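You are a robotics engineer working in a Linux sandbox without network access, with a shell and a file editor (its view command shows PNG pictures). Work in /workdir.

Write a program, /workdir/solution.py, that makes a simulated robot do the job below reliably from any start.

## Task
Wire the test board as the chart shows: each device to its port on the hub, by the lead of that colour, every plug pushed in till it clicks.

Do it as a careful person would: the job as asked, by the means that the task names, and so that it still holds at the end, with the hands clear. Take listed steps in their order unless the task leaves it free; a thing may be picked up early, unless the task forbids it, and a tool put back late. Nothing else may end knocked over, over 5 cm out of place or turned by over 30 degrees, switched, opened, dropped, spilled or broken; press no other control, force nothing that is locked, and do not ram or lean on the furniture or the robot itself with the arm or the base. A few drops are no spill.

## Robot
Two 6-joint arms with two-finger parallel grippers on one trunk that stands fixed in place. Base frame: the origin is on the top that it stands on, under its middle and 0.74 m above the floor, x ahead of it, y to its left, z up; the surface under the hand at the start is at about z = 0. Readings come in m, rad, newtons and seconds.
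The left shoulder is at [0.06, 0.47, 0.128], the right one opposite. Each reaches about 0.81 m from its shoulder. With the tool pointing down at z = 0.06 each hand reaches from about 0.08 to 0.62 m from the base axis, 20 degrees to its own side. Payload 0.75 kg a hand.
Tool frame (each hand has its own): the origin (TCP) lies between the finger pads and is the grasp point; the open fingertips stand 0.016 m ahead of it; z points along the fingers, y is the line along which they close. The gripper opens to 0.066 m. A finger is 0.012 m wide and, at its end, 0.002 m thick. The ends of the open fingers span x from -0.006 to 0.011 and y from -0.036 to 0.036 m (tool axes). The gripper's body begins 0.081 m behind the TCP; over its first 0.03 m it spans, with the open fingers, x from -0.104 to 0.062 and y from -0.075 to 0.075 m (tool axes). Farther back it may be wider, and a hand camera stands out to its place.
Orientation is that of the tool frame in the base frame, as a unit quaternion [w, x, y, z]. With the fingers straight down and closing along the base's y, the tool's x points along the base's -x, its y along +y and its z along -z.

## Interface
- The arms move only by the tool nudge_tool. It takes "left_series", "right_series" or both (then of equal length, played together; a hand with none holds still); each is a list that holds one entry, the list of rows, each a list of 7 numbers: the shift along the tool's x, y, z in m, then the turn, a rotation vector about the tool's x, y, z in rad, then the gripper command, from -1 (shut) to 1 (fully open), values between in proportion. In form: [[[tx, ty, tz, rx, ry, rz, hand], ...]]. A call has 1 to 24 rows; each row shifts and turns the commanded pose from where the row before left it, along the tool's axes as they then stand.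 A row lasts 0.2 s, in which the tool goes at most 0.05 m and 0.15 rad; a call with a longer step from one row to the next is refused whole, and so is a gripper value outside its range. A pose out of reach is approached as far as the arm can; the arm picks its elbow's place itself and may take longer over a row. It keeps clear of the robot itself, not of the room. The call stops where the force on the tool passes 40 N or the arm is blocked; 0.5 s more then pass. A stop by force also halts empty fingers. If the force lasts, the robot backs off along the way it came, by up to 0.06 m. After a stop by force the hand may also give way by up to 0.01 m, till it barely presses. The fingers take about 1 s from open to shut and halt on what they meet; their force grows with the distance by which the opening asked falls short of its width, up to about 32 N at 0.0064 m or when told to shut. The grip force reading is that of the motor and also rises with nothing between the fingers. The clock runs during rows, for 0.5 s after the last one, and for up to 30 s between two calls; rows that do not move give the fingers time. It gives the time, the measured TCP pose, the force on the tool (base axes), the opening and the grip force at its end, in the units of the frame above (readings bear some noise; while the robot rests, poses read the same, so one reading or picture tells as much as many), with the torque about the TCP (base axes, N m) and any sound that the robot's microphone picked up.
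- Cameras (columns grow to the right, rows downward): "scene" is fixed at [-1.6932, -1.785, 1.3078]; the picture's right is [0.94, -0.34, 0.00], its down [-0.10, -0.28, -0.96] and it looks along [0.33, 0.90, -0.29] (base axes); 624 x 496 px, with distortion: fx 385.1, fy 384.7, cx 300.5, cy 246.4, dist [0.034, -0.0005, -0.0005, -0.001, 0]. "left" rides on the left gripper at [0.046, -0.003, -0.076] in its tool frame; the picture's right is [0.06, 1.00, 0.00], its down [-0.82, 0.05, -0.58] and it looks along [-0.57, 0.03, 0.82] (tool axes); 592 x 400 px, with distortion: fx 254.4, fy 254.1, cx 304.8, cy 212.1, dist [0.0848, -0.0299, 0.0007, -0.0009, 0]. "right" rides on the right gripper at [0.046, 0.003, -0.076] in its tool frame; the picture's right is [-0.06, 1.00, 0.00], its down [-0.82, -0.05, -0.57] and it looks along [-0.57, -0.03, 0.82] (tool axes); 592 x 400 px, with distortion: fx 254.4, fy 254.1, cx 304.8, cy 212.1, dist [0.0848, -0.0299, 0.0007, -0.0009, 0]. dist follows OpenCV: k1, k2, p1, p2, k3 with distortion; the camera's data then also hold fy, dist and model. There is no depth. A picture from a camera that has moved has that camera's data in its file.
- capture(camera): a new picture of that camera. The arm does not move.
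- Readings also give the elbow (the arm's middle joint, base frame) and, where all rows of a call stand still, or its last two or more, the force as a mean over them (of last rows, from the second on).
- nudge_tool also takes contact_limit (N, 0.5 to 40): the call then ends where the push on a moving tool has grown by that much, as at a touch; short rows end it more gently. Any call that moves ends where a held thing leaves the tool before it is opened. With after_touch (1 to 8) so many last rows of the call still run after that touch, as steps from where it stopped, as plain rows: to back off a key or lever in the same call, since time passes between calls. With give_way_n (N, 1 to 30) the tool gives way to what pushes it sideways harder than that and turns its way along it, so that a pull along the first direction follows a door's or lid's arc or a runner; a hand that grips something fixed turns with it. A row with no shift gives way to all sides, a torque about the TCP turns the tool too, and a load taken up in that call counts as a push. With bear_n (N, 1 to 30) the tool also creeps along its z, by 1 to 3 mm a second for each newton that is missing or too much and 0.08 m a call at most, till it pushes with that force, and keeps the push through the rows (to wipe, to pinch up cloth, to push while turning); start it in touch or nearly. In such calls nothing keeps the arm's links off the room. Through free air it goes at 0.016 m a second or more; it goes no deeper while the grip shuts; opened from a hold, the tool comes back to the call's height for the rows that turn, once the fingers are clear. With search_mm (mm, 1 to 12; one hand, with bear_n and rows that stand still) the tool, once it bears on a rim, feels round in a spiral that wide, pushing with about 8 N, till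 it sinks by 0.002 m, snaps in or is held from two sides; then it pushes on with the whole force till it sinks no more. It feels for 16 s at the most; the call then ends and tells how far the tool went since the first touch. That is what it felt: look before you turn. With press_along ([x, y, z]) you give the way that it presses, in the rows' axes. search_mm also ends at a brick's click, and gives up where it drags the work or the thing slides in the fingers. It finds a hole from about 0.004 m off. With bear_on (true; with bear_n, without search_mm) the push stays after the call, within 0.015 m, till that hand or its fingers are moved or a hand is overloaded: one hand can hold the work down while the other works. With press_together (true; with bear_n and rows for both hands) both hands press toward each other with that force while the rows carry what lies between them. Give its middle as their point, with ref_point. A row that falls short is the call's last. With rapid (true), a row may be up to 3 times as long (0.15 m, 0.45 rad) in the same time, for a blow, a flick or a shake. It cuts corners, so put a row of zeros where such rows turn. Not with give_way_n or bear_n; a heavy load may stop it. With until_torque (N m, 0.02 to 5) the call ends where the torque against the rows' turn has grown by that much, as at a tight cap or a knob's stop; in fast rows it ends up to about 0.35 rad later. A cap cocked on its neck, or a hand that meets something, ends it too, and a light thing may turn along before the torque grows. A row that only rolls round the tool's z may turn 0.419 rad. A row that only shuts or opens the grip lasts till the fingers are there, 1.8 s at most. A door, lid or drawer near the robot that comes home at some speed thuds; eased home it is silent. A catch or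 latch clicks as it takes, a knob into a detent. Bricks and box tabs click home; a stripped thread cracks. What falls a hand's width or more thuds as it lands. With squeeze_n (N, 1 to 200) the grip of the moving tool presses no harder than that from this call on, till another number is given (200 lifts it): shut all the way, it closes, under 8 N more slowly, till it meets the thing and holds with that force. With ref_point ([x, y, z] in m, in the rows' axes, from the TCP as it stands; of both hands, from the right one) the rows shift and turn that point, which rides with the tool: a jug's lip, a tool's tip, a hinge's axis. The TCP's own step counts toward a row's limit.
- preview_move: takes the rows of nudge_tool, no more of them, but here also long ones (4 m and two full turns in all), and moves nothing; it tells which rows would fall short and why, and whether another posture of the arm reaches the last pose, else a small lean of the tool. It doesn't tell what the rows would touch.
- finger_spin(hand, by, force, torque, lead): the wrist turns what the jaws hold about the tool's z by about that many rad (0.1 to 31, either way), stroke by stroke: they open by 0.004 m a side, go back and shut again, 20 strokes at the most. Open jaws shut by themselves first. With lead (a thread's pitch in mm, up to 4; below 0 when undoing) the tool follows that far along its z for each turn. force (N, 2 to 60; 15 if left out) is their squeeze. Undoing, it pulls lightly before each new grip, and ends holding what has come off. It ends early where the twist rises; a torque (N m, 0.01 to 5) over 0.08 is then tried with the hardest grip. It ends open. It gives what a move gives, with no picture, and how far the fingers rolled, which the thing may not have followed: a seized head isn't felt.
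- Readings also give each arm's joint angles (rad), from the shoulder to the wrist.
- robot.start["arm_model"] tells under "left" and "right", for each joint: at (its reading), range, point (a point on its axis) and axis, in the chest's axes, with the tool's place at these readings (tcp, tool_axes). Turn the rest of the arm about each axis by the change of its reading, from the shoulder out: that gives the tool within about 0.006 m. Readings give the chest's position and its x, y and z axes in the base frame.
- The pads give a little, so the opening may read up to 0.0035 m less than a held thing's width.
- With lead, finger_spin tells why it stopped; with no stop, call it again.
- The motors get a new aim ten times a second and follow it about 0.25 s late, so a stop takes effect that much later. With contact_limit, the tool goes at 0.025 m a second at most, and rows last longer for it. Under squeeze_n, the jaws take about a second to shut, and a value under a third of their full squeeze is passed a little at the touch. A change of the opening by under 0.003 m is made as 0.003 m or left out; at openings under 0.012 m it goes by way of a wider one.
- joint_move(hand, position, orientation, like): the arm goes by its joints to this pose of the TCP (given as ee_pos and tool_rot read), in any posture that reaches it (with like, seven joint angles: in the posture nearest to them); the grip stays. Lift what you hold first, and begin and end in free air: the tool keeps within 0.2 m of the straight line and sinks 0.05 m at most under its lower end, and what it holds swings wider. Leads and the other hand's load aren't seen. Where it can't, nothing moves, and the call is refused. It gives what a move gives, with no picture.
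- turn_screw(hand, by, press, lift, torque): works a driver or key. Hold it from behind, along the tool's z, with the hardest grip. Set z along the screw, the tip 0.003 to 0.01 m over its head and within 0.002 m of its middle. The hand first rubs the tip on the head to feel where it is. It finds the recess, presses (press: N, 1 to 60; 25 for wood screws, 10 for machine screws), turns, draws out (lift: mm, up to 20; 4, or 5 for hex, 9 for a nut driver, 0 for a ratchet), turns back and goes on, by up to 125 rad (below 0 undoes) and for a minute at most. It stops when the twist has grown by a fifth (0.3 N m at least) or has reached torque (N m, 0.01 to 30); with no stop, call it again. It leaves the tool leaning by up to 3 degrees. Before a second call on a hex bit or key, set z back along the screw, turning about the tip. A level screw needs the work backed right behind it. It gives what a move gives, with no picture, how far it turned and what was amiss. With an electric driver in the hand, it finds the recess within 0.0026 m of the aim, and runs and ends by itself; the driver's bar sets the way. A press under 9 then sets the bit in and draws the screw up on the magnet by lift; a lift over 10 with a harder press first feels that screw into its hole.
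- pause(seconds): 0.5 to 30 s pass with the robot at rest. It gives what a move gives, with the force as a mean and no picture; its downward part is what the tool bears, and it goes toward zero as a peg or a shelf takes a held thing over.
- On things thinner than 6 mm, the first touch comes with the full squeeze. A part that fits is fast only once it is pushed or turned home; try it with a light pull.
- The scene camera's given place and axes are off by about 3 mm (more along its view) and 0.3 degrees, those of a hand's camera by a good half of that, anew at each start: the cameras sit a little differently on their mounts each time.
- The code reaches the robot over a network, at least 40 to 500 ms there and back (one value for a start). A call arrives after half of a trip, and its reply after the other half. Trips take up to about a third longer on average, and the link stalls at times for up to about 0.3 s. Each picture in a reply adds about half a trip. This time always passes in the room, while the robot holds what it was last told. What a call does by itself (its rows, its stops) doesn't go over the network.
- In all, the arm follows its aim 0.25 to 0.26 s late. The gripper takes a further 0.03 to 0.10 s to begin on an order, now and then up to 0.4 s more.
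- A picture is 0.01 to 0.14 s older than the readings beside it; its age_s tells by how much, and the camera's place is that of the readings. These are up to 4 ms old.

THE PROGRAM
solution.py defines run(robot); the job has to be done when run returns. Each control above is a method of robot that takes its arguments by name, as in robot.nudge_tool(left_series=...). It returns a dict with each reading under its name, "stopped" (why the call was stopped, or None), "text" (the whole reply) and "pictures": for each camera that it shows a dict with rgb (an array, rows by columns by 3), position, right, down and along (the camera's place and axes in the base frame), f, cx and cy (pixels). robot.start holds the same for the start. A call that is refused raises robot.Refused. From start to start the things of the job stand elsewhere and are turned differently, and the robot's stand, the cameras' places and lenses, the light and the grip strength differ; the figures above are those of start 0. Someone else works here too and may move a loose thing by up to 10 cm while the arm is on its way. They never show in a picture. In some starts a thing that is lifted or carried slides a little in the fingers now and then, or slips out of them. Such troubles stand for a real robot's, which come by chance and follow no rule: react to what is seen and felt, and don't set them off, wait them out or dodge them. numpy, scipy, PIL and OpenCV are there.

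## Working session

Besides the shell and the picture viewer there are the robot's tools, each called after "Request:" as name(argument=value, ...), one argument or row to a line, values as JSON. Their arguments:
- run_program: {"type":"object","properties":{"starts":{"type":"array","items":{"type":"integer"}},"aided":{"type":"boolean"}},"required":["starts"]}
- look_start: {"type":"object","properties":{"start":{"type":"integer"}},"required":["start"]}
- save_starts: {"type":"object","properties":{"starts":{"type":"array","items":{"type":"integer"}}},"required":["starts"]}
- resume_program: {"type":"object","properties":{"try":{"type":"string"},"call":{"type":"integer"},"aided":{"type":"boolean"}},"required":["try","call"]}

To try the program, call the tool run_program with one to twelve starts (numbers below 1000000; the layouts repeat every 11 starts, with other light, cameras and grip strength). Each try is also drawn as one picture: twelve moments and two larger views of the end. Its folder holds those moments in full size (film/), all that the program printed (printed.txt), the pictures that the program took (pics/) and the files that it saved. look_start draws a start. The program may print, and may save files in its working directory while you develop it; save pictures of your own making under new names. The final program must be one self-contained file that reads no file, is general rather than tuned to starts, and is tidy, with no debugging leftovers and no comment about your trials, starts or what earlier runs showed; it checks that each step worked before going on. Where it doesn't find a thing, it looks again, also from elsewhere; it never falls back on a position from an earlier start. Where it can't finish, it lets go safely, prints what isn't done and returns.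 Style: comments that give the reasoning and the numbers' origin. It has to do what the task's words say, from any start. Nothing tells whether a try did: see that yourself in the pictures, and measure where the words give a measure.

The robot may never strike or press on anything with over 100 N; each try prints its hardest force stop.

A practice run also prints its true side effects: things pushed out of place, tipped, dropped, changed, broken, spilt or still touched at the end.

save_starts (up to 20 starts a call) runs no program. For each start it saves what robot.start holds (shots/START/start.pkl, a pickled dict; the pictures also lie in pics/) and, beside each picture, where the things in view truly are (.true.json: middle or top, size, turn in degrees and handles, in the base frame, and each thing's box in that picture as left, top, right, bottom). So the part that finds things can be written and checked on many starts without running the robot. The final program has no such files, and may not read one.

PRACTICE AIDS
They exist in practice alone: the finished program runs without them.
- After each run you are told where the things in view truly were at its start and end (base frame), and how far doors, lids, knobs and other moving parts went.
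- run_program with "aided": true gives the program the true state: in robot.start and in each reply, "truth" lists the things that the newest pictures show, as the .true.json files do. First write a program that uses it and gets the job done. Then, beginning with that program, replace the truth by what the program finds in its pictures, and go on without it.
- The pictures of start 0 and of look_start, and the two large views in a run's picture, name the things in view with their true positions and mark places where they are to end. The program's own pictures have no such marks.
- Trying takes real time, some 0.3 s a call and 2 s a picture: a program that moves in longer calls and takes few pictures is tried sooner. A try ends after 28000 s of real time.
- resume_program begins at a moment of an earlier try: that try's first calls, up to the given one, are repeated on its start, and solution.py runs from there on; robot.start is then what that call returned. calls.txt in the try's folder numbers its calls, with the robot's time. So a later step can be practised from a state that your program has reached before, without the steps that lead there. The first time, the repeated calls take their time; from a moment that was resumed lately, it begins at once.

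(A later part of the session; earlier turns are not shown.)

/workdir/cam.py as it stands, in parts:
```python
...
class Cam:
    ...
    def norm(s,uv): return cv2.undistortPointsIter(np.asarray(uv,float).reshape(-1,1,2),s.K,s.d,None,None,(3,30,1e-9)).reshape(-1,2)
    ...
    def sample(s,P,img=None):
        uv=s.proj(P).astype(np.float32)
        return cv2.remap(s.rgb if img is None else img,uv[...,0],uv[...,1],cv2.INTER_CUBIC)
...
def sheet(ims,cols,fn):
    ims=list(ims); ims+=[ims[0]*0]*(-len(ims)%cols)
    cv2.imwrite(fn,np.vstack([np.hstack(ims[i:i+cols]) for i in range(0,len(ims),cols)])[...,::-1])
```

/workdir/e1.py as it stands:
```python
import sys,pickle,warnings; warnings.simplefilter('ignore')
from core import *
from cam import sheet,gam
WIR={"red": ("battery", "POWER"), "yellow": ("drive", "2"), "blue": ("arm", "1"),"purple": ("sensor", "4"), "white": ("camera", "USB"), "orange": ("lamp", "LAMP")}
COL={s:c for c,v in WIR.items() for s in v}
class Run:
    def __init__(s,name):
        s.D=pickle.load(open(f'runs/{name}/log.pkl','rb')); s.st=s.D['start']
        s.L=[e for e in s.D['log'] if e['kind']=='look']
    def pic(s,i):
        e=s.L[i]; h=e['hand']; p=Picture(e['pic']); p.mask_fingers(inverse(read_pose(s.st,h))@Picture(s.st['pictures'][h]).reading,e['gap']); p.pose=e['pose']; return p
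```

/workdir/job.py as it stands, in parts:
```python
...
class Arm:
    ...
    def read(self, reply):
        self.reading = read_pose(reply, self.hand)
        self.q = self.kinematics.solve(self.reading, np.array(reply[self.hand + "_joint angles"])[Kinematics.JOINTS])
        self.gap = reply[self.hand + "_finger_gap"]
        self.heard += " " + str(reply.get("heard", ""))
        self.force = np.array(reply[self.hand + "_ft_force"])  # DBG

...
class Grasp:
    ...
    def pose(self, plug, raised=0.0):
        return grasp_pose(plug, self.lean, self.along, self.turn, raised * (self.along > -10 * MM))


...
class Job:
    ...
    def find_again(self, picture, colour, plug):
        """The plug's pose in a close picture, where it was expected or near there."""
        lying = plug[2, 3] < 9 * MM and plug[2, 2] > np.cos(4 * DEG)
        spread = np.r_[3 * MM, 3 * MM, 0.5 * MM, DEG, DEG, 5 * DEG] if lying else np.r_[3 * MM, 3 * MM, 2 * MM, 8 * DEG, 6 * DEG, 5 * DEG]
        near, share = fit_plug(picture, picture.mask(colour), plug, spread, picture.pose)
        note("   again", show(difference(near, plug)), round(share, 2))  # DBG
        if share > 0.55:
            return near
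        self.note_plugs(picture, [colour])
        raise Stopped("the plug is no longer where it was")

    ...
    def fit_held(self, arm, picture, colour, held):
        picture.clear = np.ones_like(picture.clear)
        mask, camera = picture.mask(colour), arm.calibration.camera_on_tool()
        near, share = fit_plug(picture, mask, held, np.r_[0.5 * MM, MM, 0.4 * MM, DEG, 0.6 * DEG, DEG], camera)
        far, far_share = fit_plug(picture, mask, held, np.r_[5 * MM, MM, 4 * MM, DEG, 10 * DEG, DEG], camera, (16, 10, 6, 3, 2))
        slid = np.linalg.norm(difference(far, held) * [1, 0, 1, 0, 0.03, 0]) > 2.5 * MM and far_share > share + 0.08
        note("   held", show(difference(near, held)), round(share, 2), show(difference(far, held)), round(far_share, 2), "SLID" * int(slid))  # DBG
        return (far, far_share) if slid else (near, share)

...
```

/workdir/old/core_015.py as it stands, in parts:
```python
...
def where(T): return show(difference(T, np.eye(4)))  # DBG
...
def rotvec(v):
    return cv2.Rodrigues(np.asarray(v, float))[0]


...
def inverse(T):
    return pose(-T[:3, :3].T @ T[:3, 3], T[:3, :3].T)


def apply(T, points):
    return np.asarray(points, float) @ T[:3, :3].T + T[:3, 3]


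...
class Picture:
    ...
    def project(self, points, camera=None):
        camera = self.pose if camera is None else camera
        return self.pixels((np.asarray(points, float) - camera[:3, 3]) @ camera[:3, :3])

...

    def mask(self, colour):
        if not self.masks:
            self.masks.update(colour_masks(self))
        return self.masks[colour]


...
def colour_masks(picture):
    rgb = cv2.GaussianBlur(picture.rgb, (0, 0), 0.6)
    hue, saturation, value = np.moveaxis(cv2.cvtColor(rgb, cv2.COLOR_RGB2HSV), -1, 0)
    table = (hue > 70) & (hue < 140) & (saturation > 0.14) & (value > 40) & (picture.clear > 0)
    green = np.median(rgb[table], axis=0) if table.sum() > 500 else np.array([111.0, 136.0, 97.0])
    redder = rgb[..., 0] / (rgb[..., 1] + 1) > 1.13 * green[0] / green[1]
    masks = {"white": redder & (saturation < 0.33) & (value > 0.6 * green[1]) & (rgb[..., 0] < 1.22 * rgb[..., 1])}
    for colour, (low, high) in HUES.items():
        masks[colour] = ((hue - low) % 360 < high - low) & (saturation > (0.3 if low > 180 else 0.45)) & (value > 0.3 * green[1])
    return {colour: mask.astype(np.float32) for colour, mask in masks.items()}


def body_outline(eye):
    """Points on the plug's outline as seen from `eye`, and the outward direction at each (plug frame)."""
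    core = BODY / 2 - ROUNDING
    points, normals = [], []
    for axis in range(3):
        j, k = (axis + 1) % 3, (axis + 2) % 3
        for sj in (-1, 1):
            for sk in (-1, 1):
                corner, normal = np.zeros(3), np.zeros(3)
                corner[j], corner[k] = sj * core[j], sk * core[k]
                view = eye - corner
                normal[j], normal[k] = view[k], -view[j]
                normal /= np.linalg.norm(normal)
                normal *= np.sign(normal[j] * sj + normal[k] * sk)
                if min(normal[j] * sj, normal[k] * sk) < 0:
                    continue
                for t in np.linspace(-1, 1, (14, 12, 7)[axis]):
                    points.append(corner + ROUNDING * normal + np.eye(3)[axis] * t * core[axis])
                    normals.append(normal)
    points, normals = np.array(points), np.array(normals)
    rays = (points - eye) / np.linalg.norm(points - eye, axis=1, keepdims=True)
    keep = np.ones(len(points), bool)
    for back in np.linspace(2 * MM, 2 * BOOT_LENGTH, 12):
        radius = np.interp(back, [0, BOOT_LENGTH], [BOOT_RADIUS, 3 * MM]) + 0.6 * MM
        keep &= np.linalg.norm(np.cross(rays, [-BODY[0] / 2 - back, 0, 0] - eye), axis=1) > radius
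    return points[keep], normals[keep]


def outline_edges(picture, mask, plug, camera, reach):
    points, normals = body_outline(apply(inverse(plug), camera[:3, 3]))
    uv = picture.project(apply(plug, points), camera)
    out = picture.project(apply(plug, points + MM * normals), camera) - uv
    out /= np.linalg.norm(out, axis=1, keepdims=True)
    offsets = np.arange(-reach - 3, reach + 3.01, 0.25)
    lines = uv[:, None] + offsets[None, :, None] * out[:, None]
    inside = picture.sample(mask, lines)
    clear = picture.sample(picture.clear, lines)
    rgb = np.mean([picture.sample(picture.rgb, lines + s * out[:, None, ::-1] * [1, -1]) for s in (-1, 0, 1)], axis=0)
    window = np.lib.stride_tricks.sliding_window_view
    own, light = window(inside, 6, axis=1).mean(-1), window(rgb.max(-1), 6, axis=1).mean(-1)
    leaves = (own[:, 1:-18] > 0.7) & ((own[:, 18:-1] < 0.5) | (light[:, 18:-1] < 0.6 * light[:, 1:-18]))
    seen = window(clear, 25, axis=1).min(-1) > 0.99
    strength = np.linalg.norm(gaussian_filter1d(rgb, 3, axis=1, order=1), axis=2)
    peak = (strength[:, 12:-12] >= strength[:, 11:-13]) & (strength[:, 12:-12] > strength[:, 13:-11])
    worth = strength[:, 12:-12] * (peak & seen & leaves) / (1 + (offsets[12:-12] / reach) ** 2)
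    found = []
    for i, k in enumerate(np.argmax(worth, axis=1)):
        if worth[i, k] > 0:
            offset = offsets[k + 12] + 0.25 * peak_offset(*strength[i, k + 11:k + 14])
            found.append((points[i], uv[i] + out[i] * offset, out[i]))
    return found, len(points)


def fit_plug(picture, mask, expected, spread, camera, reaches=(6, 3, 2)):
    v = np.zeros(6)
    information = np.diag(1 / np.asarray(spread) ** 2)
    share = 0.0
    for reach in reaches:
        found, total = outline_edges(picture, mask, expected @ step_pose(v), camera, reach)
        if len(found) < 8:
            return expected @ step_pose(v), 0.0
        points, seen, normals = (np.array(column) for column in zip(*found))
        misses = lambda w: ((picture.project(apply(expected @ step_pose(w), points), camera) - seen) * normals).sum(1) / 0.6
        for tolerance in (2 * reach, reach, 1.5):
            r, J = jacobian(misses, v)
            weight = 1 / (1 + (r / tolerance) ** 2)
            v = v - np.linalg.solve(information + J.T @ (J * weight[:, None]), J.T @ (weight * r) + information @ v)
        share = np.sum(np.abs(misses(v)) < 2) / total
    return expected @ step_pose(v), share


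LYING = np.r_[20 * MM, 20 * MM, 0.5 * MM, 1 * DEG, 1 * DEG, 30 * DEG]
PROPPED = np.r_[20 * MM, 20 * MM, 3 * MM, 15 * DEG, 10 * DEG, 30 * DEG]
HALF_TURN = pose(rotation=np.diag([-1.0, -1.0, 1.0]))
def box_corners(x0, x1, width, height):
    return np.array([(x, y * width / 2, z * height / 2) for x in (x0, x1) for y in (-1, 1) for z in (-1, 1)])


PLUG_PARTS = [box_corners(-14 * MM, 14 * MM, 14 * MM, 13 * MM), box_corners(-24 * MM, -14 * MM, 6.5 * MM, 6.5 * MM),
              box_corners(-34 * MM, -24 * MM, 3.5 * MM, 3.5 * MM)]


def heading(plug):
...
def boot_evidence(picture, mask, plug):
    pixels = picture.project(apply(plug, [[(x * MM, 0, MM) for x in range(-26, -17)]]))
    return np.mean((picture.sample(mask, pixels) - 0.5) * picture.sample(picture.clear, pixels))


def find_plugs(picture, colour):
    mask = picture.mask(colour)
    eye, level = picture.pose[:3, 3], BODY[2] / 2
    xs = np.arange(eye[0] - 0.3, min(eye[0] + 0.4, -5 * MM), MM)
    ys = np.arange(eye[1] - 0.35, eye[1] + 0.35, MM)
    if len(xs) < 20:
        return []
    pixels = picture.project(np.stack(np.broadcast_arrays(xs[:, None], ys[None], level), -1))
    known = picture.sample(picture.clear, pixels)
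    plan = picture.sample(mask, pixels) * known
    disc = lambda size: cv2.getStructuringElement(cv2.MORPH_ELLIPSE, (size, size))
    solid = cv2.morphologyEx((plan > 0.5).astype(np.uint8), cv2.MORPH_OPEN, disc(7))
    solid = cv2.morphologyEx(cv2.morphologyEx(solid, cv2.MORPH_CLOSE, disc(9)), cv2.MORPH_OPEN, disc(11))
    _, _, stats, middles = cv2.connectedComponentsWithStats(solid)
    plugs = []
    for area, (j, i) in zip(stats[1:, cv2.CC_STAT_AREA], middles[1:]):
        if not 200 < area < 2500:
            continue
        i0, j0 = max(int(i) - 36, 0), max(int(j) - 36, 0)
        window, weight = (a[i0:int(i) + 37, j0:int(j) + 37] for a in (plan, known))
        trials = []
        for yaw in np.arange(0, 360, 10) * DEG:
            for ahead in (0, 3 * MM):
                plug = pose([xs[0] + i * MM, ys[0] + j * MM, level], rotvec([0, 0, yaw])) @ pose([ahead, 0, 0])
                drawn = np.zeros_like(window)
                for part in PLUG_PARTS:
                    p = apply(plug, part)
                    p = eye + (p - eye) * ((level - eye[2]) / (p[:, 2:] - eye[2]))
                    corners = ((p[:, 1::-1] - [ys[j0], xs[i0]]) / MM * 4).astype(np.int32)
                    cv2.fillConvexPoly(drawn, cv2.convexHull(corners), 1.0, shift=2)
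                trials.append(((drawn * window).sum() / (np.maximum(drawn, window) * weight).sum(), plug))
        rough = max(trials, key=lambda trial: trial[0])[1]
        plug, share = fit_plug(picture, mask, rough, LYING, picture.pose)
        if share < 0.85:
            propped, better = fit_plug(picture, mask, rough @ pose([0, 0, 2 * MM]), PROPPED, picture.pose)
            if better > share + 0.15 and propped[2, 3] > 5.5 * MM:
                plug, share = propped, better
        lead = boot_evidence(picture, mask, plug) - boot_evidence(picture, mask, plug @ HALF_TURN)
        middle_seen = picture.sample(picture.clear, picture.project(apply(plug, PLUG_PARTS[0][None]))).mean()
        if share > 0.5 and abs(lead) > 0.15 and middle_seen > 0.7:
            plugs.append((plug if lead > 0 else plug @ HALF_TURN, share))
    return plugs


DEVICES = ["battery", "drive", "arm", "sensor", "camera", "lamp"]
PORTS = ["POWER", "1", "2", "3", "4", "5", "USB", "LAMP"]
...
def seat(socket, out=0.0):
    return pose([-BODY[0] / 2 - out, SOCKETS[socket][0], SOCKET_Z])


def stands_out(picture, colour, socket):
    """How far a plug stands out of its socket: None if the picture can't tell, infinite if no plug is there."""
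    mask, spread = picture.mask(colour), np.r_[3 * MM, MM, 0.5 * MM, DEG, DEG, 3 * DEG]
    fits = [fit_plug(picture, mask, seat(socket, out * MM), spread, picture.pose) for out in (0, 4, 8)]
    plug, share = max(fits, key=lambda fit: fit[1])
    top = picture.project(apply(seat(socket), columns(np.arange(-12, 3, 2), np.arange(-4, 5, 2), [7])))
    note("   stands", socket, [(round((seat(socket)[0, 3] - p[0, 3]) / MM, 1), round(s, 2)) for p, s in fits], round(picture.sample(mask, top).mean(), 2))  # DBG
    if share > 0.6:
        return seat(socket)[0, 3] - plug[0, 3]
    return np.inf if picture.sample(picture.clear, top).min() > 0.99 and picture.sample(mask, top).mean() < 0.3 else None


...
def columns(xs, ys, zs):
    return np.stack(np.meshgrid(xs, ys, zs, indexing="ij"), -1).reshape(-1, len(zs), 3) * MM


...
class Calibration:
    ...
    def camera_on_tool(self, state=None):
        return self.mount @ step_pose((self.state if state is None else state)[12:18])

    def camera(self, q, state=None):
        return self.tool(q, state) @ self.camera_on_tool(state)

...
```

View /workdir/v/a.png

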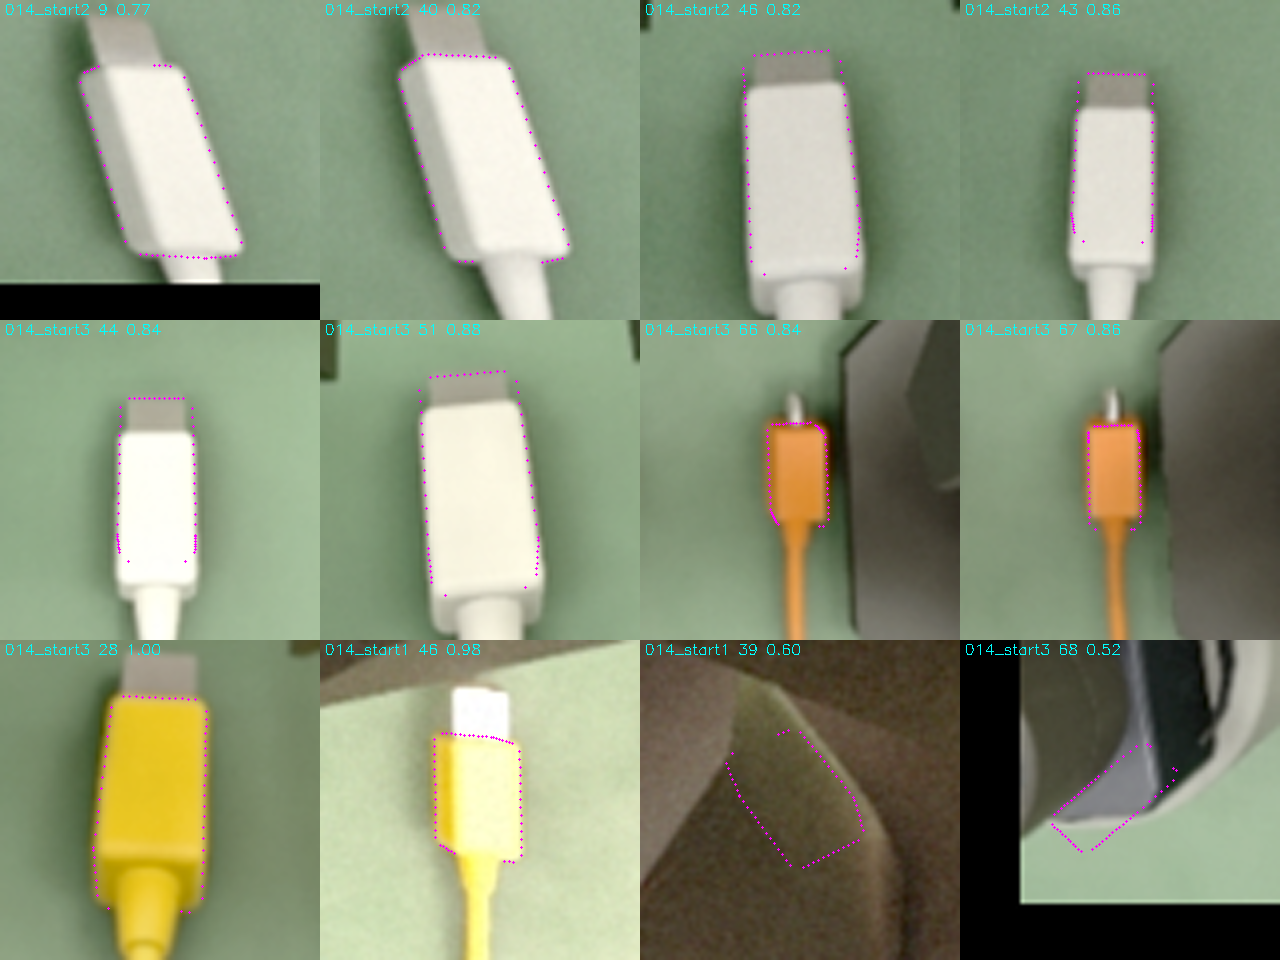

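```bash
cd /workdir && python3 - <<'E'
s=open('core.py').read()
old=s[s.index('def body_outline'):s.index('    rays = (points - eye)')]
new='''def body_outline(eye):
    """Points on the plug's outline as seen from `eye`, and the outward direction at each (plug frame)."""
    core = BODY / 2 - ROUNDING
    points, normals, corners = [], [], {}
    for axis, sj, sk in itertools.product(range(3), (-1, 1), (-1, 1)):
        j, k = (axis + 1) % 3, (axis + 2) % 3
        middle, normal = np.zeros(3), np.zeros(3)
        middle[j], middle[k] = sj * core[j], sk * core[k]
        view = eye - middle
        normal[j], normal[k] = view[k], -view[j]
        normal *= np.sign(normal[j] * sj + normal[k] * sk) / np.linalg.norm(normal)
        if min(normal[j] * sj, normal[k] * sk) >= 0:
            edge = middle + np.outer(np.linspace(-1, 1, (14, 12, 7)[axis]), np.eye(3)[axis] * core)
            points += list(edge)
            normals += [normal] * len(edge)
            for end in (edge[0], edge[-1]):
                corners.setdefault(tuple(end), []).append(normal)
    for corner, sides in corners.items():
        for share in (0.33, 0.67):
            points.append(corner)
            normals.append(share * sides[0] + (1 - share) * sides[-1])
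    normals = np.array(normals) / np.linalg.norm(normals, axis=1, keepdims=True)
    points = np.array(points) + ROUNDING * normals
'''
s=s.replace(old,new)
s=s.replace('''def outline_edges(picture, mask, plug, camera, reach):
    points, normals = body_outline(apply(inverse(plug), camera[:3, 3]))
''','''def outline_edges(picture, colour, plug, camera, reach):
    points, normals = body_outline(apply(inverse(plug), camera[:3, 3]))
    if colour == "white" and reach > 3:
        points, normals = points[normals[:, 0] < 0.1], normals[normals[:, 0] < 0.1]
''').replace("inside = picture.sample(mask, lines)","inside = picture.sample(picture.mask(colour), lines)")
s=s.replace("(light[:, 18:-1] < 0.6 * light[:, 1:-18]))","(light[:, 18:-1] < darker * light[:, 1:-18]))")
s=s.replace("    leaves = (own","    darker = np.where((colour == \"white\") & (normals[:, :1] > 0.1), 0.88, 0.6)\n    leaves = (own")
s=s.replace("def fit_plug(picture, mask, expected","def fit_plug(picture, colour, expected").replace("outline_edges(picture, mask, expected","outline_edges(picture, colour, expected")
s=s.replace("plug, share = fit_plug(picture, mask, rough, LYING, picture.pose)","reaches = (12, 6, 3, 2) if colour == \"white\" else (6, 3, 2)\n        plug, share = fit_plug(picture, colour, rough, LYING, picture.pose, reaches)")
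s=s.replace("fit_plug(picture, mask, rough @ pose([0, 0, 2 * MM]), PROPPED, picture.pose)","fit_plug(picture, colour, rough @ pose([0, 0, 2 * MM]), PROPPED, picture.pose, reaches)")
s=s.replace("        if share > 0.5 and abs(lead) > 0.15 and middle_seen > 0.7:","        top = picture.sample(picture.rgb, picture.project(apply(plug, columns(range(-10, 11, 4), (-3, 0, 3), [7]))))\n        if share > 0.55 and abs(lead) > 0.15 and middle_seen > 0.7 and np.median(top.max(-1)) > 0.6 * picture.table[1]:")
s=s.replace("    green = np.median(rgb[table]","    green = picture.table = np.median(rgb[table]")
s=s.replace("fits = [fit_plug(picture, mask, seat(","fits = [fit_plug(picture, colour, seat(")
open('core.py','w').write(s)
s=open('job.py').read()
s=s.replace("fit_plug(picture, picture.mask(colour), plug","fit_plug(picture, colour, plug")
s=s.replace("mask, camera = picture.mask(colour), arm.calibration.camera_on_tool()","camera = arm.calibration.camera_on_tool()").replace("fit_plug(picture, mask, held","fit_plug(picture, colour, held")
open('job.py','w').write(s)
E
time python3 ev.py
```

```text
red view 83 mean [-0.29 -0.24 -0.34  0.24  0.97] sd [0.51 0.54 0.21 0.83 0.07] max [2.29 1.6  0.79 4.06]
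red hover 26 mean [-0.17 -0.35 -0.47  0.01  0.98] sd [0.28 0.52 0.19 0.67 0.05] max [0.7  1.33 0.9  1.61]
orange view 53 mean [-0.91 -0.01 -0.36 -0.66  0.94] sd [1.12 0.45 0.16 1.34 0.09] max [4.51 1.64 0.71 5.27]
orange hover 19 mean [-0.36  0.19 -0.41  0.51  0.98] sd [0.4  0.65 0.28 4.27 0.06] max [ 1.18  2.47  0.99 18.48]
yellow view 78 mean [-0.05  0.13 -0.33  0.26  0.97] sd [0.39 0.76 0.32 1.85 0.07] max [ 1.31  5.22  2.05 14.81]
yellow hover 20 mean [ 0.04  0.11 -0.38 -0.01  0.99] sd [0.33 0.57 0.26 1.69 0.05] max [0.73 1.28 0.88 7.11]
blue view 56 mean [-0.02  0.12 -0.44 -0.01  0.95] sd [0.45 0.46 0.31 1.55 0.08] max [1.37 1.41 1.35 4.39]
blue hover 18 mean [ 0.24 -0.15 -0.62 -0.16  0.97] sd [0.46 0.71 0.29 0.51 0.09] max [1.11 1.55 1.4  0.89]
purple view 72 mean [ 0.06  0.19 -0.45 -0.48  0.91] sd [0.23 0.65 0.18 1.63 0.1 ] max [0.56 1.54 0.83 6.88]
purple hover 17 mean [ 0.05 -0.05 -0.45 -0.94  0.88] sd [0.36 0.98 0.28 1.74 0.13] max [0.69 2.42 0.93 5.45]
white view 40 mean [-0.24  0.05 -0.26 -0.01  0.96] sd [0.53 0.6  0.46 1.47 0.09] max [2.11 2.86 2.42 8.46]
white hover 19 mean [-0.09 -0.22 -0.31  0.28  0.93] sd [0.33 0.86 0.21 1.4  0.11] max [0.72 2.88 0.76 5.56]
white hover 014_start0 20 [-0. -3. -0.  6.  1.]
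white view 014_start1 12 [1. 3. 2. 8. 1.]
white false 014_start1 43 [-256.  485.   15.] 0.61
yellow view 014_start1 46 [ 1.  5.  2. 15.  1.]
white miss 014_start2 43 [-122. -155.    7.]
yellow miss 014_start3 28 [-62. 171.   7.]
orange false 014_start3 63 [-226. -253.    7.] 0.93
white false 014_start3 63 [-151. -319.   13.] 0.57
orange view 014_start3 65 [-3. -1.  0. -1.  1.]
orange view 014_start3 65 [-3. -0. -0. -4.  1.]
orange false 014_start3 66 [-227. -253.    7.] 0.81
orange view 014_start3 66 [-4. -0. -0. -0.  1.]
orange view 014_start3 67 [-4. -0. -0. -1.  1.]
orange view 014_start3 67 [-5.  1. -0. -5.  1.]
orange false 014_start3 68 [-227. -253.    7.] 0.81
orange view 014_start3 68 [-4. -1. -0. -0.  1.]
real	1m13.032s
user	1m41.472s
sys	0m21.057s
```

```bash
cd /workdir && cat > h3.py <<'E'
from ds import *
ims=[]
for run,i,c,x,y in eval(sys.argv[1]):
    R=Run(run); p=R.pic(i); u,v=p.project([x*MM,y*MM,.007]).astype(int); z=2.5; x0,y0=u-60,v-60
    for m in (0,1):
        rgb=gam(p.rgb.astype(np.uint8))
        if m: rgb[p.mask(c)>0]=(255,0,255); rgb[p.clear<1]//=2
        pad=np.pad(rgb,((80,80),(80,80),(0,0))); im=cv2.resize(pad[y0+80:y0+200,x0+80:x0+200],None,fx=z,fy=z,interpolation=cv2.INTER_CUBIC)
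        ims.append(im[::-1,::-1].copy())
sheet(ims,4,'v/a.png')
E
python3 h3.py "[('014_start2',43,'white',-122,-155),('014_start3',28,'yellow',-62,171),('014_start3',63,'white',-151,-319),('014_start1',12,'white',-145,-184)]"
```

```text
(no output)
```

View /workdir/v/a.png

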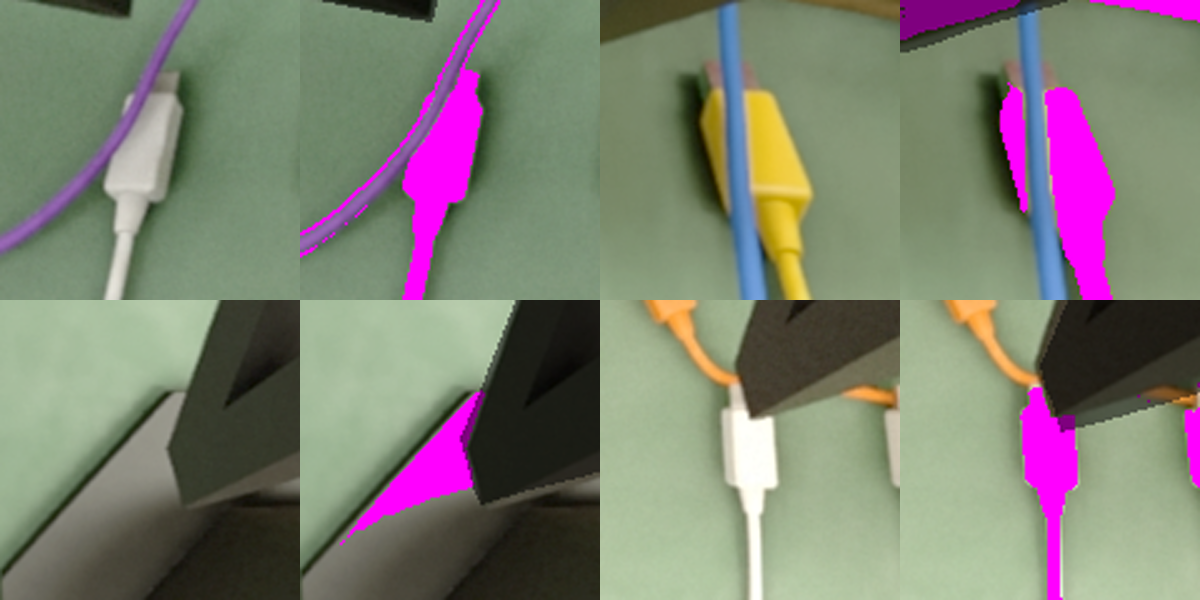

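```bash
cd /workdir && python3 - <<'E'
s=open('core.py').read()
s=s.replace('''    def mask(self, colour):
''','''    def without_leads(self, own):
        """This picture with the leads of the other colours counted as hiding what lies under them."""
        rest, small = copy.copy(self), np.ones((3, 3), np.uint8)
        for colour in set(COLOURS) - set(SHADES.get(own, [own])):
            mask = cv2.morphologyEx((self.mask(colour) * self.clear).astype(np.uint8), cv2.MORPH_OPEN, small)
            _, labels, stats, _ = cv2.connectedComponentsWithStats(mask)
            long = np.hypot(stats[:, cv2.CC_STAT_WIDTH], stats[:, cv2.CC_STAT_HEIGHT]) > 60
            rest.clear = rest.clear * (1 - cv2.dilate(mask * long[labels], small))
        return rest

    def mask(self, colour):
''')
s=s.replace("    return found, len(points)\n","    return found, max(clear[:, np.abs(offsets) <= 3].min(1).sum(), len(found), 0.7 * len(points))\n")
s=s.replace('''def find_plugs(picture, colour):
    mask = picture.mask(colour)
''','''def find_plugs(whole, colour):
    mask, picture = whole.mask(colour), whole.without_leads(colour)
''')
s=s.replace("middle_seen = picture.sample(picture.clear,","middle_seen = picture.sample(whole.clear,")
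s=s.replace("plan = picture.sample(mask, pixels) * known","plan = picture.sample(mask * whole.clear, pixels)")
s=s.replace("trials.append(((drawn * window).sum() / (np.maximum(drawn, window) * weight).sum(), plug))","trials.append(((drawn * window * weight).sum() / ((np.maximum(drawn, window) * weight).sum() + 1), plug))")
s=s.replace("if share > 0.55 and abs(lead)","if share > 0.65 and abs(lead)")
open('core.py','w').write(s)
s=open('job.py').read()
s=s.replace("fit_plug(picture, colour, plug, spread","fit_plug(picture.without_leads(colour), colour, plug, spread")
open('job.py','w').write(s)
E
time python3 ev.py
```

```text
red view 83 mean [-0.29 -0.24 -0.34  0.24  0.99] sd [0.51 0.54 0.21 0.83 0.04] max [2.29 1.6  0.79 4.06]
red hover 26 mean [-0.17 -0.35 -0.47  0.01  0.99] sd [0.28 0.52 0.19 0.67 0.02] max [0.7  1.33 0.9  1.61]
orange view 53 mean [-0.91 -0.01 -0.36 -0.66  0.96] sd [1.12 0.45 0.16 1.33 0.07] max [4.51 1.64 0.71 5.27]
orange hover 19 mean [-0.36  0.19 -0.41  0.51  0.99] sd [0.4  0.65 0.28 4.27 0.03] max [ 1.18  2.47  0.99 18.48]
yellow view 79 mean [-0.08  0.05 -0.35  0.06  0.98] sd [0.35 0.49 0.17 0.84 0.04] max [0.93 1.19 0.79 2.6 ]
yellow hover 20 mean [ 0.05  0.17 -0.4  -0.31  0.99] sd [0.33 0.47 0.24 0.45 0.03] max [0.79 1.04 0.88 1.29]
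blue view 56 mean [-0.02  0.12 -0.44 -0.01  0.96] sd [0.45 0.46 0.31 1.55 0.06] max [1.37 1.41 1.35 4.39]
blue hover 18 mean [ 0.24 -0.15 -0.62 -0.16  0.99] sd [0.46 0.71 0.29 0.52 0.02] max [1.11 1.55 1.4  0.89]
purple view 73 mean [ 0.06  0.19 -0.44 -0.46  0.93] sd [0.22 0.65 0.18 1.63 0.08] max [0.56 1.54 0.83 6.88]
purple hover 17 mean [ 0.05 -0.05 -0.45 -0.94  0.95] sd [0.36 0.98 0.28 1.74 0.06] max [0.69 2.42 0.93 5.45]
white view 40 mean [-0.19  0.11 -0.24 -0.06  0.98] sd [0.53 0.83 0.6  1.23 0.04] max [2.11 4.69 3.35 6.75]
white hover 19 mean [-0.09 -0.22 -0.31  0.28  0.98] sd [0.33 0.86 0.2  1.39 0.05] max [0.72 2.9  0.76 5.52]
white hover 014_start0 20 [-0. -3. -0.  6.  1.]
white view 014_start1 12 [2. 5. 3. 7. 1.]
yellow miss 014_start1 46 [-162.  139.    7.]
yellow miss 014_start3 28 [-62. 171.   7.]
orange false 014_start3 63 [-226. -253.    7.] 0.93
white false 014_start3 63 [-151. -319.   13.] 0.81
orange view 014_start3 65 [-3. -1.  0. -1.  1.]
orange view 014_start3 65 [-3. -0. -0. -4.  1.]
white false 014_start3 65 [-410. -556.   13.] 0.7
orange false 014_start3 66 [-227. -253.    7.] 0.81
orange view 014_start3 66 [-4. -0. -0. -0.  1.]
orange view 014_start3 67 [-4. -0. -0. -1.  1.]
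orange view 014_start3 67 [-5.  1. -0. -5.  1.]
orange false 014_start3 68 [-227. -253.    7.] 0.81
orange view 014_start3 68 [-4. -1. -0. -0.  1.]
real	1m6.783s
user	1m40.806s
sys	0m17.414s
```

```bash
cd /workdir && sed -n '/^def find_plugs/,/^    return plugs/p' core.py > /tmp/fp.txt && python3 - <<'E'
from ds import *
import core
src=open('/tmp/fp.txt').read().replace("        if share > 0.65 and","        print(area,where(rough),where(plug),round(share,2),round(lead,2),round(middle_seen,2),np.median(top.max(-1))/picture.table[1])\n        if share > 0.65 and").replace("        if not 200 < area","        print('area',area,(xs[0]+i*MM)/MM,(ys[0]+j*MM)/MM)\n        if not 200 < area")
exec(src,core.__dict__)
for run,i,c in [('014_start3',28,'yellow'),('014_start1',46,'yellow'),('014_start1',12,'white'),('014_start3',63,'white'),('014_start2',43,'white')]:
    print(run,i); core.find_plugs(Run(run).pic(i),c)
E
```

```text
014_start3 28
area 671 -77.1202574824067 230.72931006587612
671 [-77.1 230.7   7.    0.    0.   10. ] [-77.  230.5   7.   -1.9   0.7  11.7] 1.0 0.77 1.0 1.8641453
area 277 -64.48580919411451 164.8033845384829
277 [-64.5 164.8   7.    0.    0.    0. ] [-64.5 164.8   7.    0.    0.    0. ] 0.0 0.56 1.0 1.9093354
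014_start1 46
area 584 -171.38747062989856 201.00211845170887
584 [-171.4  201.     7.     0.     0.    10. ] [-169.9  200.1    6.7   -0.4    1.     4.8] 0.98 0.77 1.0 1.3633803
area 316 -164.42616059001645 145.19014949037714
316 [-164.4  145.2    7.     0.     0.    20. ] [-164.2  142.    11.3   31.3   -6.8   23.5] 0.55 0.62 1.0 1.3613906
014_start1 12
area 765 -147.64411047277858 -246.60287637937074
765 [-144.7 -247.1    7.     0.     0.   -10. ] [-147.  -243.1   12.4   23.8  -11.2    6.2] 0.97 0.26 1.0 1.5395826
area 513 -146.7992073653368 -183.61071951662566
513 [-143.8 -183.6    7.     0.     0.     0. ] [-144.6 -184.3    6.7    0.1   -1.2   -2.5] 0.96 0.71 0.75 1.5369766
area 100 -57.05456798911845 -79.77738618329234
area 111 -52.054567989118446 -17.277386183292332
014_start3 63
area 6077 -208.31706157398568 -436.0067822072469
area 419 -159.6772451056947 -313.4459151640546
419 [-158.2 -316.     7.     0.     0.   -60. ] [-151.3 -318.9   12.9  -14.6    7.1  -44.3] 0.81 0.48 0.75 0.77852714
area 208 -11.397607231635575 -252.58827563770973
208 [  -8.4 -252.6    7.     0.     0.     0. ] [  15.  -252.7   22.9    0.9   29.4   -1.1] 0.55 0.5 0.55 0.0
014_start2 43
area 616 -124.1372897107329 -216.49331852009502
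616 [-121.1 -216.5    7.     0.     0.     0. ] [-126.4 -216.5    6.7   -0.3   -0.4   -4.2] 1.0 0.38 1.0 1.8916863
area 482 -123.89769683472923 -155.15983924003896
482 [-120.9 -155.2    7.     0.     0.     0. ] [-121.6 -154.7    6.9    0.2   -0.    -4.5] 0.93 0.26 1.0 1.4212275
```

```bash
cd /workdir && python3 - <<'E'
s=open('core.py').read()
a=s.index('def find_plugs'); b=s.index('DEVICES = [')
new='''def rough_pose(plan, known, middle, eye, parts):
    """The lying pose near `middle` whose shadow on the plan (1 mm a cell, centred there) covers the colour best."""
    trials, half = [], len(plan) // 2 - 8
    for yaw in np.arange(0, 360, 7.5) * DEG:
        drawn = np.zeros((2 * half + 1, 2 * half + 1), np.float32)
        for part in parts:
            p = apply(pose(middle, rotvec([0, 0, yaw])), part)
            p = eye + (p - eye) * ((middle[2] - eye[2]) / (p[:, 2:] - eye[2]))
            corners = (((p - middle)[:, 1::-1] / MM + half) * 4).astype(np.int32)
            cv2.fillConvexPoly(drawn, cv2.convexHull(corners), 1.0, shift=2)
        both, own = (cv2.matchTemplate(image, drawn, cv2.TM_CCORR) for image in (plan * known, known))
        _, best, _, (j, i) = cv2.minMaxLoc(both / (own + (plan * known).sum() - both + 1))
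        trials.append((best, pose(middle + np.array([i - 8, j - 8, 0]) * MM, rotvec([0, 0, yaw]))))
    return max(trials, key=lambda trial: trial[0])[1]


def find_plugs(whole, colour):
    mask, picture, white = whole.mask(colour), whole.without_leads(colour), colour == "white"
    eye, level = picture.pose[:3, 3], BODY[2] / 2
    xs = np.arange(eye[0] - 0.3, min(eye[0] + 0.4, -5 * MM), MM)
    ys = np.arange(eye[1] - 0.35, eye[1] + 0.35, MM)
    if len(xs) < 20:
        return []
    pixels = picture.project(np.stack(np.broadcast_arrays(xs[:, None], ys[None], level), -1))
    plan, known = picture.sample(mask * whole.clear, pixels), picture.sample(picture.clear, pixels)
    disc = lambda size: cv2.getStructuringElement(cv2.MORPH_ELLIPSE, (size, size))
    solid = cv2.morphologyEx((plan > 0.5).astype(np.uint8), cv2.MORPH_OPEN, disc(7))
    solid = cv2.morphologyEx(cv2.morphologyEx(solid, cv2.MORPH_CLOSE, disc(9)), cv2.MORPH_OPEN, disc(9))
    _, _, stats, middles = cv2.connectedComponentsWithStats(solid)
    plugs = []
    for area, (j, i) in zip(stats[1:, cv2.CC_STAT_AREA], np.round(middles[1:]).astype(int)):
        if not 150 < area < 2500:
            continue
        windows = (np.pad(a, 44)[i:i + 89, j:j + 89] for a in (plan, known))
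        rough = rough_pose(*windows, np.array([xs[i], ys[j], level]), eye, PLUG_PARTS + [FLAT_NOSE] * white)
        plug, share = fit_plug(picture, colour, rough, LYING, picture.pose)
        if share < 0.8:
            propped, better = fit_plug(picture, colour, rough @ pose([0, 0, 2 * MM]), PROPPED, picture.pose)
            if better > share + 0.15 and propped[2, 3] > 5.5 * MM:
                plug, share = propped, better
        lead = boot_evidence(picture, mask, plug) - boot_evidence(picture, mask, plug @ HALF_TURN)
        top = picture.project(apply(plug, columns(range(-12, 13, 4), (-6, 0, 6), [7])))
        bright = np.median(picture.sample(picture.rgb, top).max(-1)) > (0.9 if white else 0.6) * whole.table[1]
        if share > 0.65 and abs(lead) > 0.15 and picture.sample(whole.clear, top).mean() > 0.8 and bright:
            plugs.append((plug if lead > 0 else plug @ HALF_TURN, share))
    return plugs


'''
s=s[:a]+new+s[b:]
s=s.replace("              box_corners(-34 * MM, -24 * MM, 3.5 * MM, 3.5 * MM)]\n","              box_corners(-34 * MM, -24 * MM, 3.5 * MM, 3.5 * MM)]\nFLAT_NOSE = box_corners(14 * MM, 21 * MM, 11 * MM, 4 * MM)\n")
open('core.py','w').write(s)
E
time python3 ev.py
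```

```text
red view 84 mean [-0.31 -0.24 -0.33  0.23  0.99] sd [0.52 0.54 0.22 0.83 0.04] max [2.24 1.59 0.78 3.58]
red hover 26 mean [-0.18 -0.33 -0.47  0.05  0.99] sd [0.29 0.53 0.21 0.59 0.02] max [0.69 1.33 0.95 1.58]
orange view 52 mean [-0.9   0.   -0.36 -0.67  0.96] sd [1.13 0.45 0.16 1.36 0.07] max [4.52 1.64 0.71 5.39]
orange hover 19 mean [-0.38  0.11 -0.42 -0.47  0.98] sd [0.44 0.41 0.26 0.57 0.04] max [1.47 1.42 0.99 1.7 ]
yellow view 90 mean [-0.09  0.01 -0.32 -0.07  0.97] sd [0.34 0.48 0.18 0.8  0.04] max [0.93 1.19 0.79 2.83]
yellow hover 21 mean [ 0.02  0.16 -0.37 -0.26  0.99] sd [0.34 0.46 0.29 0.3  0.03] max [0.79 1.04 0.88 0.73]
blue view 55 mean [-0.04  0.11 -0.43 -0.04  0.97] sd [0.47 0.45 0.34 1.36 0.05] max [1.7  1.41 1.66 3.92]
blue hover 18 mean [ 0.25 -0.14 -0.63 -0.19  0.99] sd [0.45 0.7  0.32 0.51 0.02] max [1.11 1.52 1.4  0.91]
purple view 72 mean [ 0.06  0.2  -0.44 -0.45  0.93] sd [0.22 0.65 0.17 1.65 0.07] max [0.52 1.55 0.9  6.87]
purple hover 16 mean [ 0.02 -0.1  -0.43 -0.85  0.96] sd [0.38 1.03 0.3  1.99 0.05] max [0.69 2.56 0.93 7.08]
white view 41 mean [-0.29 -0.02 -0.31 -0.25  0.97] sd [0.51 0.41 0.24 0.59 0.05] max [1.85 1.03 0.9  1.43]
white hover 20 mean [-0.13 -0.1  -0.23  0.29  0.98] sd [0.35 0.99 0.36 1.34 0.05] max [0.72 2.82 1.04 5.47]
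white hover 014_start0 20 [-0. -3. -0.  5.  1.]
white miss 014_start0 39 [ -45. -130.    7.]
blue miss 014_start1 16 [-91. 149.   7.]
purple hover 014_start2 20 [-0. -3. -1. -2.  1.]
orange miss 014_start3 62 [-223. -190.    7.]
orange view 014_start3 65 [-3. -1. -0. -1.  1.]
orange view 014_start3 65 [-3. -0. -0. -4.  1.]
orange false 014_start3 66 [-227. -253.    7.] 0.81
orange view 014_start3 66 [-4. -0. -0. -0.  1.]
orange view 014_start3 67 [-4. -0. -0. -1.  1.]
orange view 014_start3 67 [-5.  1. -0. -5.  1.]
orange false 014_start3 68 [-227. -253.    7.] 0.81
orange view 014_start3 68 [-4. -1. -0. -0.  1.]
real	4m16.283s
user	6m38.824s
sys	0m20.321s
```

```bash
cd /workdir && sed -n '/^def find_plugs/,/^    return plugs/p' core.py > /tmp/fp.txt && cat > dbg1.py <<'E'
from ds import *
import core,time
src=open('/tmp/fp.txt').read().replace("        if share > 0.65 and","        print(area,where(rough),where(plug),round(share,2),round(lead,2),round(picture.sample(whole.clear, top).mean(),2),bright)\n        if share > 0.65 and")
exec(src,core.__dict__)
for run,i,c in eval(sys.argv[1]):
    p=Run(run).pic(i); t=time.time(); core.find_plugs(p,c); print(run,i,round(time.time()-t,2))
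E
python3 dbg1.py "[('014_start0',39,'white'),('014_start1',16,'blue'),('014_start3',62,'orange')]"; python3 h3.py "[('014_start0',39,'white',-45,-130),('014_start1',16,'blue',-91,149),('014_start3',62,'orange',-223,-190)]"
```

```text
564 [ -48.1 -129.8    7.     0.     0.     0. ] [ -32.1 -129.7    6.9    0.2    0.1   -0. ] 0.53 1.0 1.0 True
270 [ -4.1 -77.8   7.    0.    0.    0. ] [ -4.2 -79.3  17.5 -18.9   5.2   3.3] 0.73 0.17 1.0 True
014_start0 39 1.01
467 [-122.2   95.2    7.     0.     0.   -30. ] [-121.5   95.1    6.5    0.     0.1  -28.6] 0.96 1.0 1.0 True
565 [-92.2 150.2   7.    0.    0.  -22.5] [-91.1 151.2   6.4   3.   -0.1 -27.4] 0.57 0.96 1.0 True
014_start1 16 0.96
644 [-225.3 -252.3    7.     0.     0.     0. ] [-225.5 -252.6    6.8    0.2   -0.6   -2. ] 0.91 1.0 1.0 True
549 [-224.3 -190.3    7.     0.     0.     0. ] [-227.1 -190.4    5.9   -1.4  -32.5   -1.8] 0.94 0.0 1.0 True
014_start3 62 0.89
```

View /workdir/v/a.png

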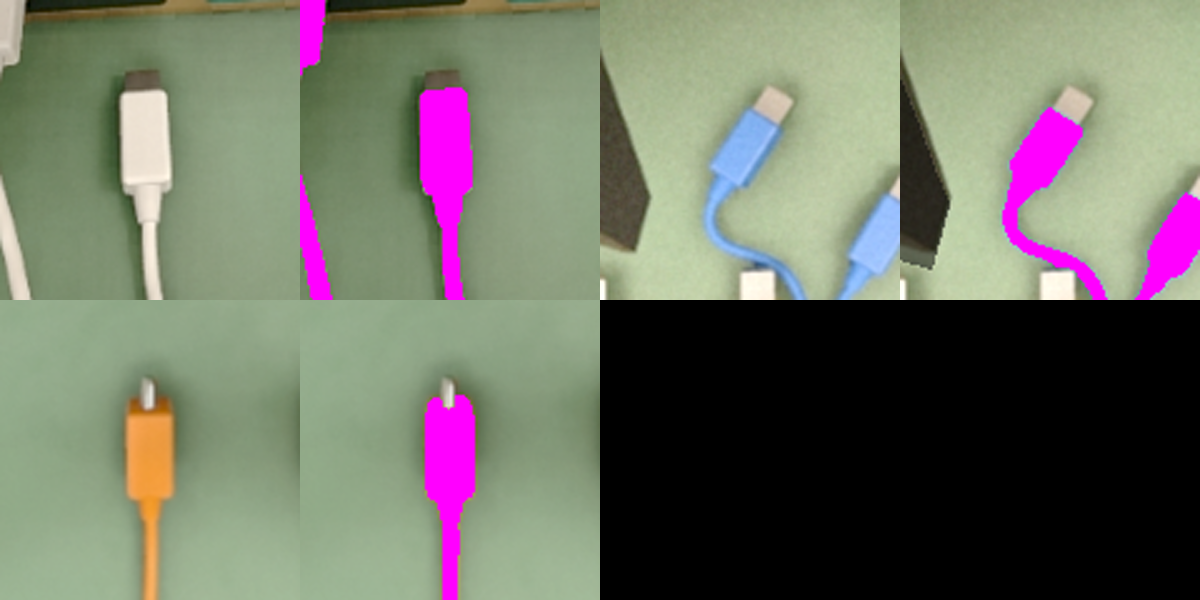

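```bash
cd /workdir && python3 - <<'E'
s=open('core.py').read()
s=s.replace('''    """The lying pose near `middle` whose shadow on the plan (1 mm a cell, centred there) covers the colour best."""
    trials, half = [], len(plan) // 2 - 8
    for yaw in np.arange(0, 360, 7.5) * DEG:
''','''    """The lying pose near `middle` whose shadow on the plan (1 mm a cell, centred there) covers the colour best."""
    trials, half = [], len(plan) // 2 - 8
    for parts, yaw in itertools.product(shapes, np.arange(0, 360, 10) * DEG):
''').replace("middle, eye, parts):","middle, eye, shapes):").replace("eye, PLUG_PARTS + [FLAT_NOSE] * white)","eye, [PLUG_PARTS] + [PLUG_PARTS + [FLAT_NOSE]] * white)")
s=s.replace("LYING = np.r_[20 * MM, 20 * MM, 0.5 * MM, 1 * DEG, 1 * DEG, 30 * DEG]","LYING = np.r_[2 * MM, 3 * MM, 0.5 * MM, 1 * DEG, 1 * DEG, 8 * DEG]")
s=s.replace("PROPPED = np.r_[20 * MM, 20 * MM, 3 * MM, 15 * DEG, 10 * DEG, 30 * DEG]","PROPPED = np.r_[5 * MM, 5 * MM, 3 * MM, 15 * DEG, 10 * DEG, 15 * DEG]")
s=s.replace("if better > share + 0.15 and propped[2, 3] > 5.5 * MM:","if better > share + 0.15 and apply(propped, PLUG_PARTS[0])[:, 2].min() > -1.5 * MM:")
open('core.py','w').write(s)
E
python3 - <<'E'
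from ds import *
p=Run('014_start1').pic(16); q=p.without_leads('blue')
P=pose([-.0915,.1497,.007],rotvec([0,0,-29*DEG])); F,n=outline_edges(q,'blue',P,p.pose,3); print(len(F),n)
u,v=p.project(P[:3,3]).astype(int); z=8; x0,y0=u-35,v-35
rgb=p.rgb.astype(np.uint8); a=rgb.copy(); a[q.clear<1]//=2; b=rgb.copy(); b[p.mask('blue')>0]=(255,0,255)
ims=[cv2.resize(im[y0:y0+70,x0:x0+70],None,fx=z,fy=z,interpolation=cv2.INTER_CUBIC) for im in (a,b)]
for im in ims:
    for _,uv,_ in F: cv2.circle(im,tuple(np.int32((uv+.5-[x0,y0])*z)),2,(255,0,0),-1)
sheet([im[::-1,::-1] for im in ims],2,'v/a.png')
E
```

```text
66 67.0
```

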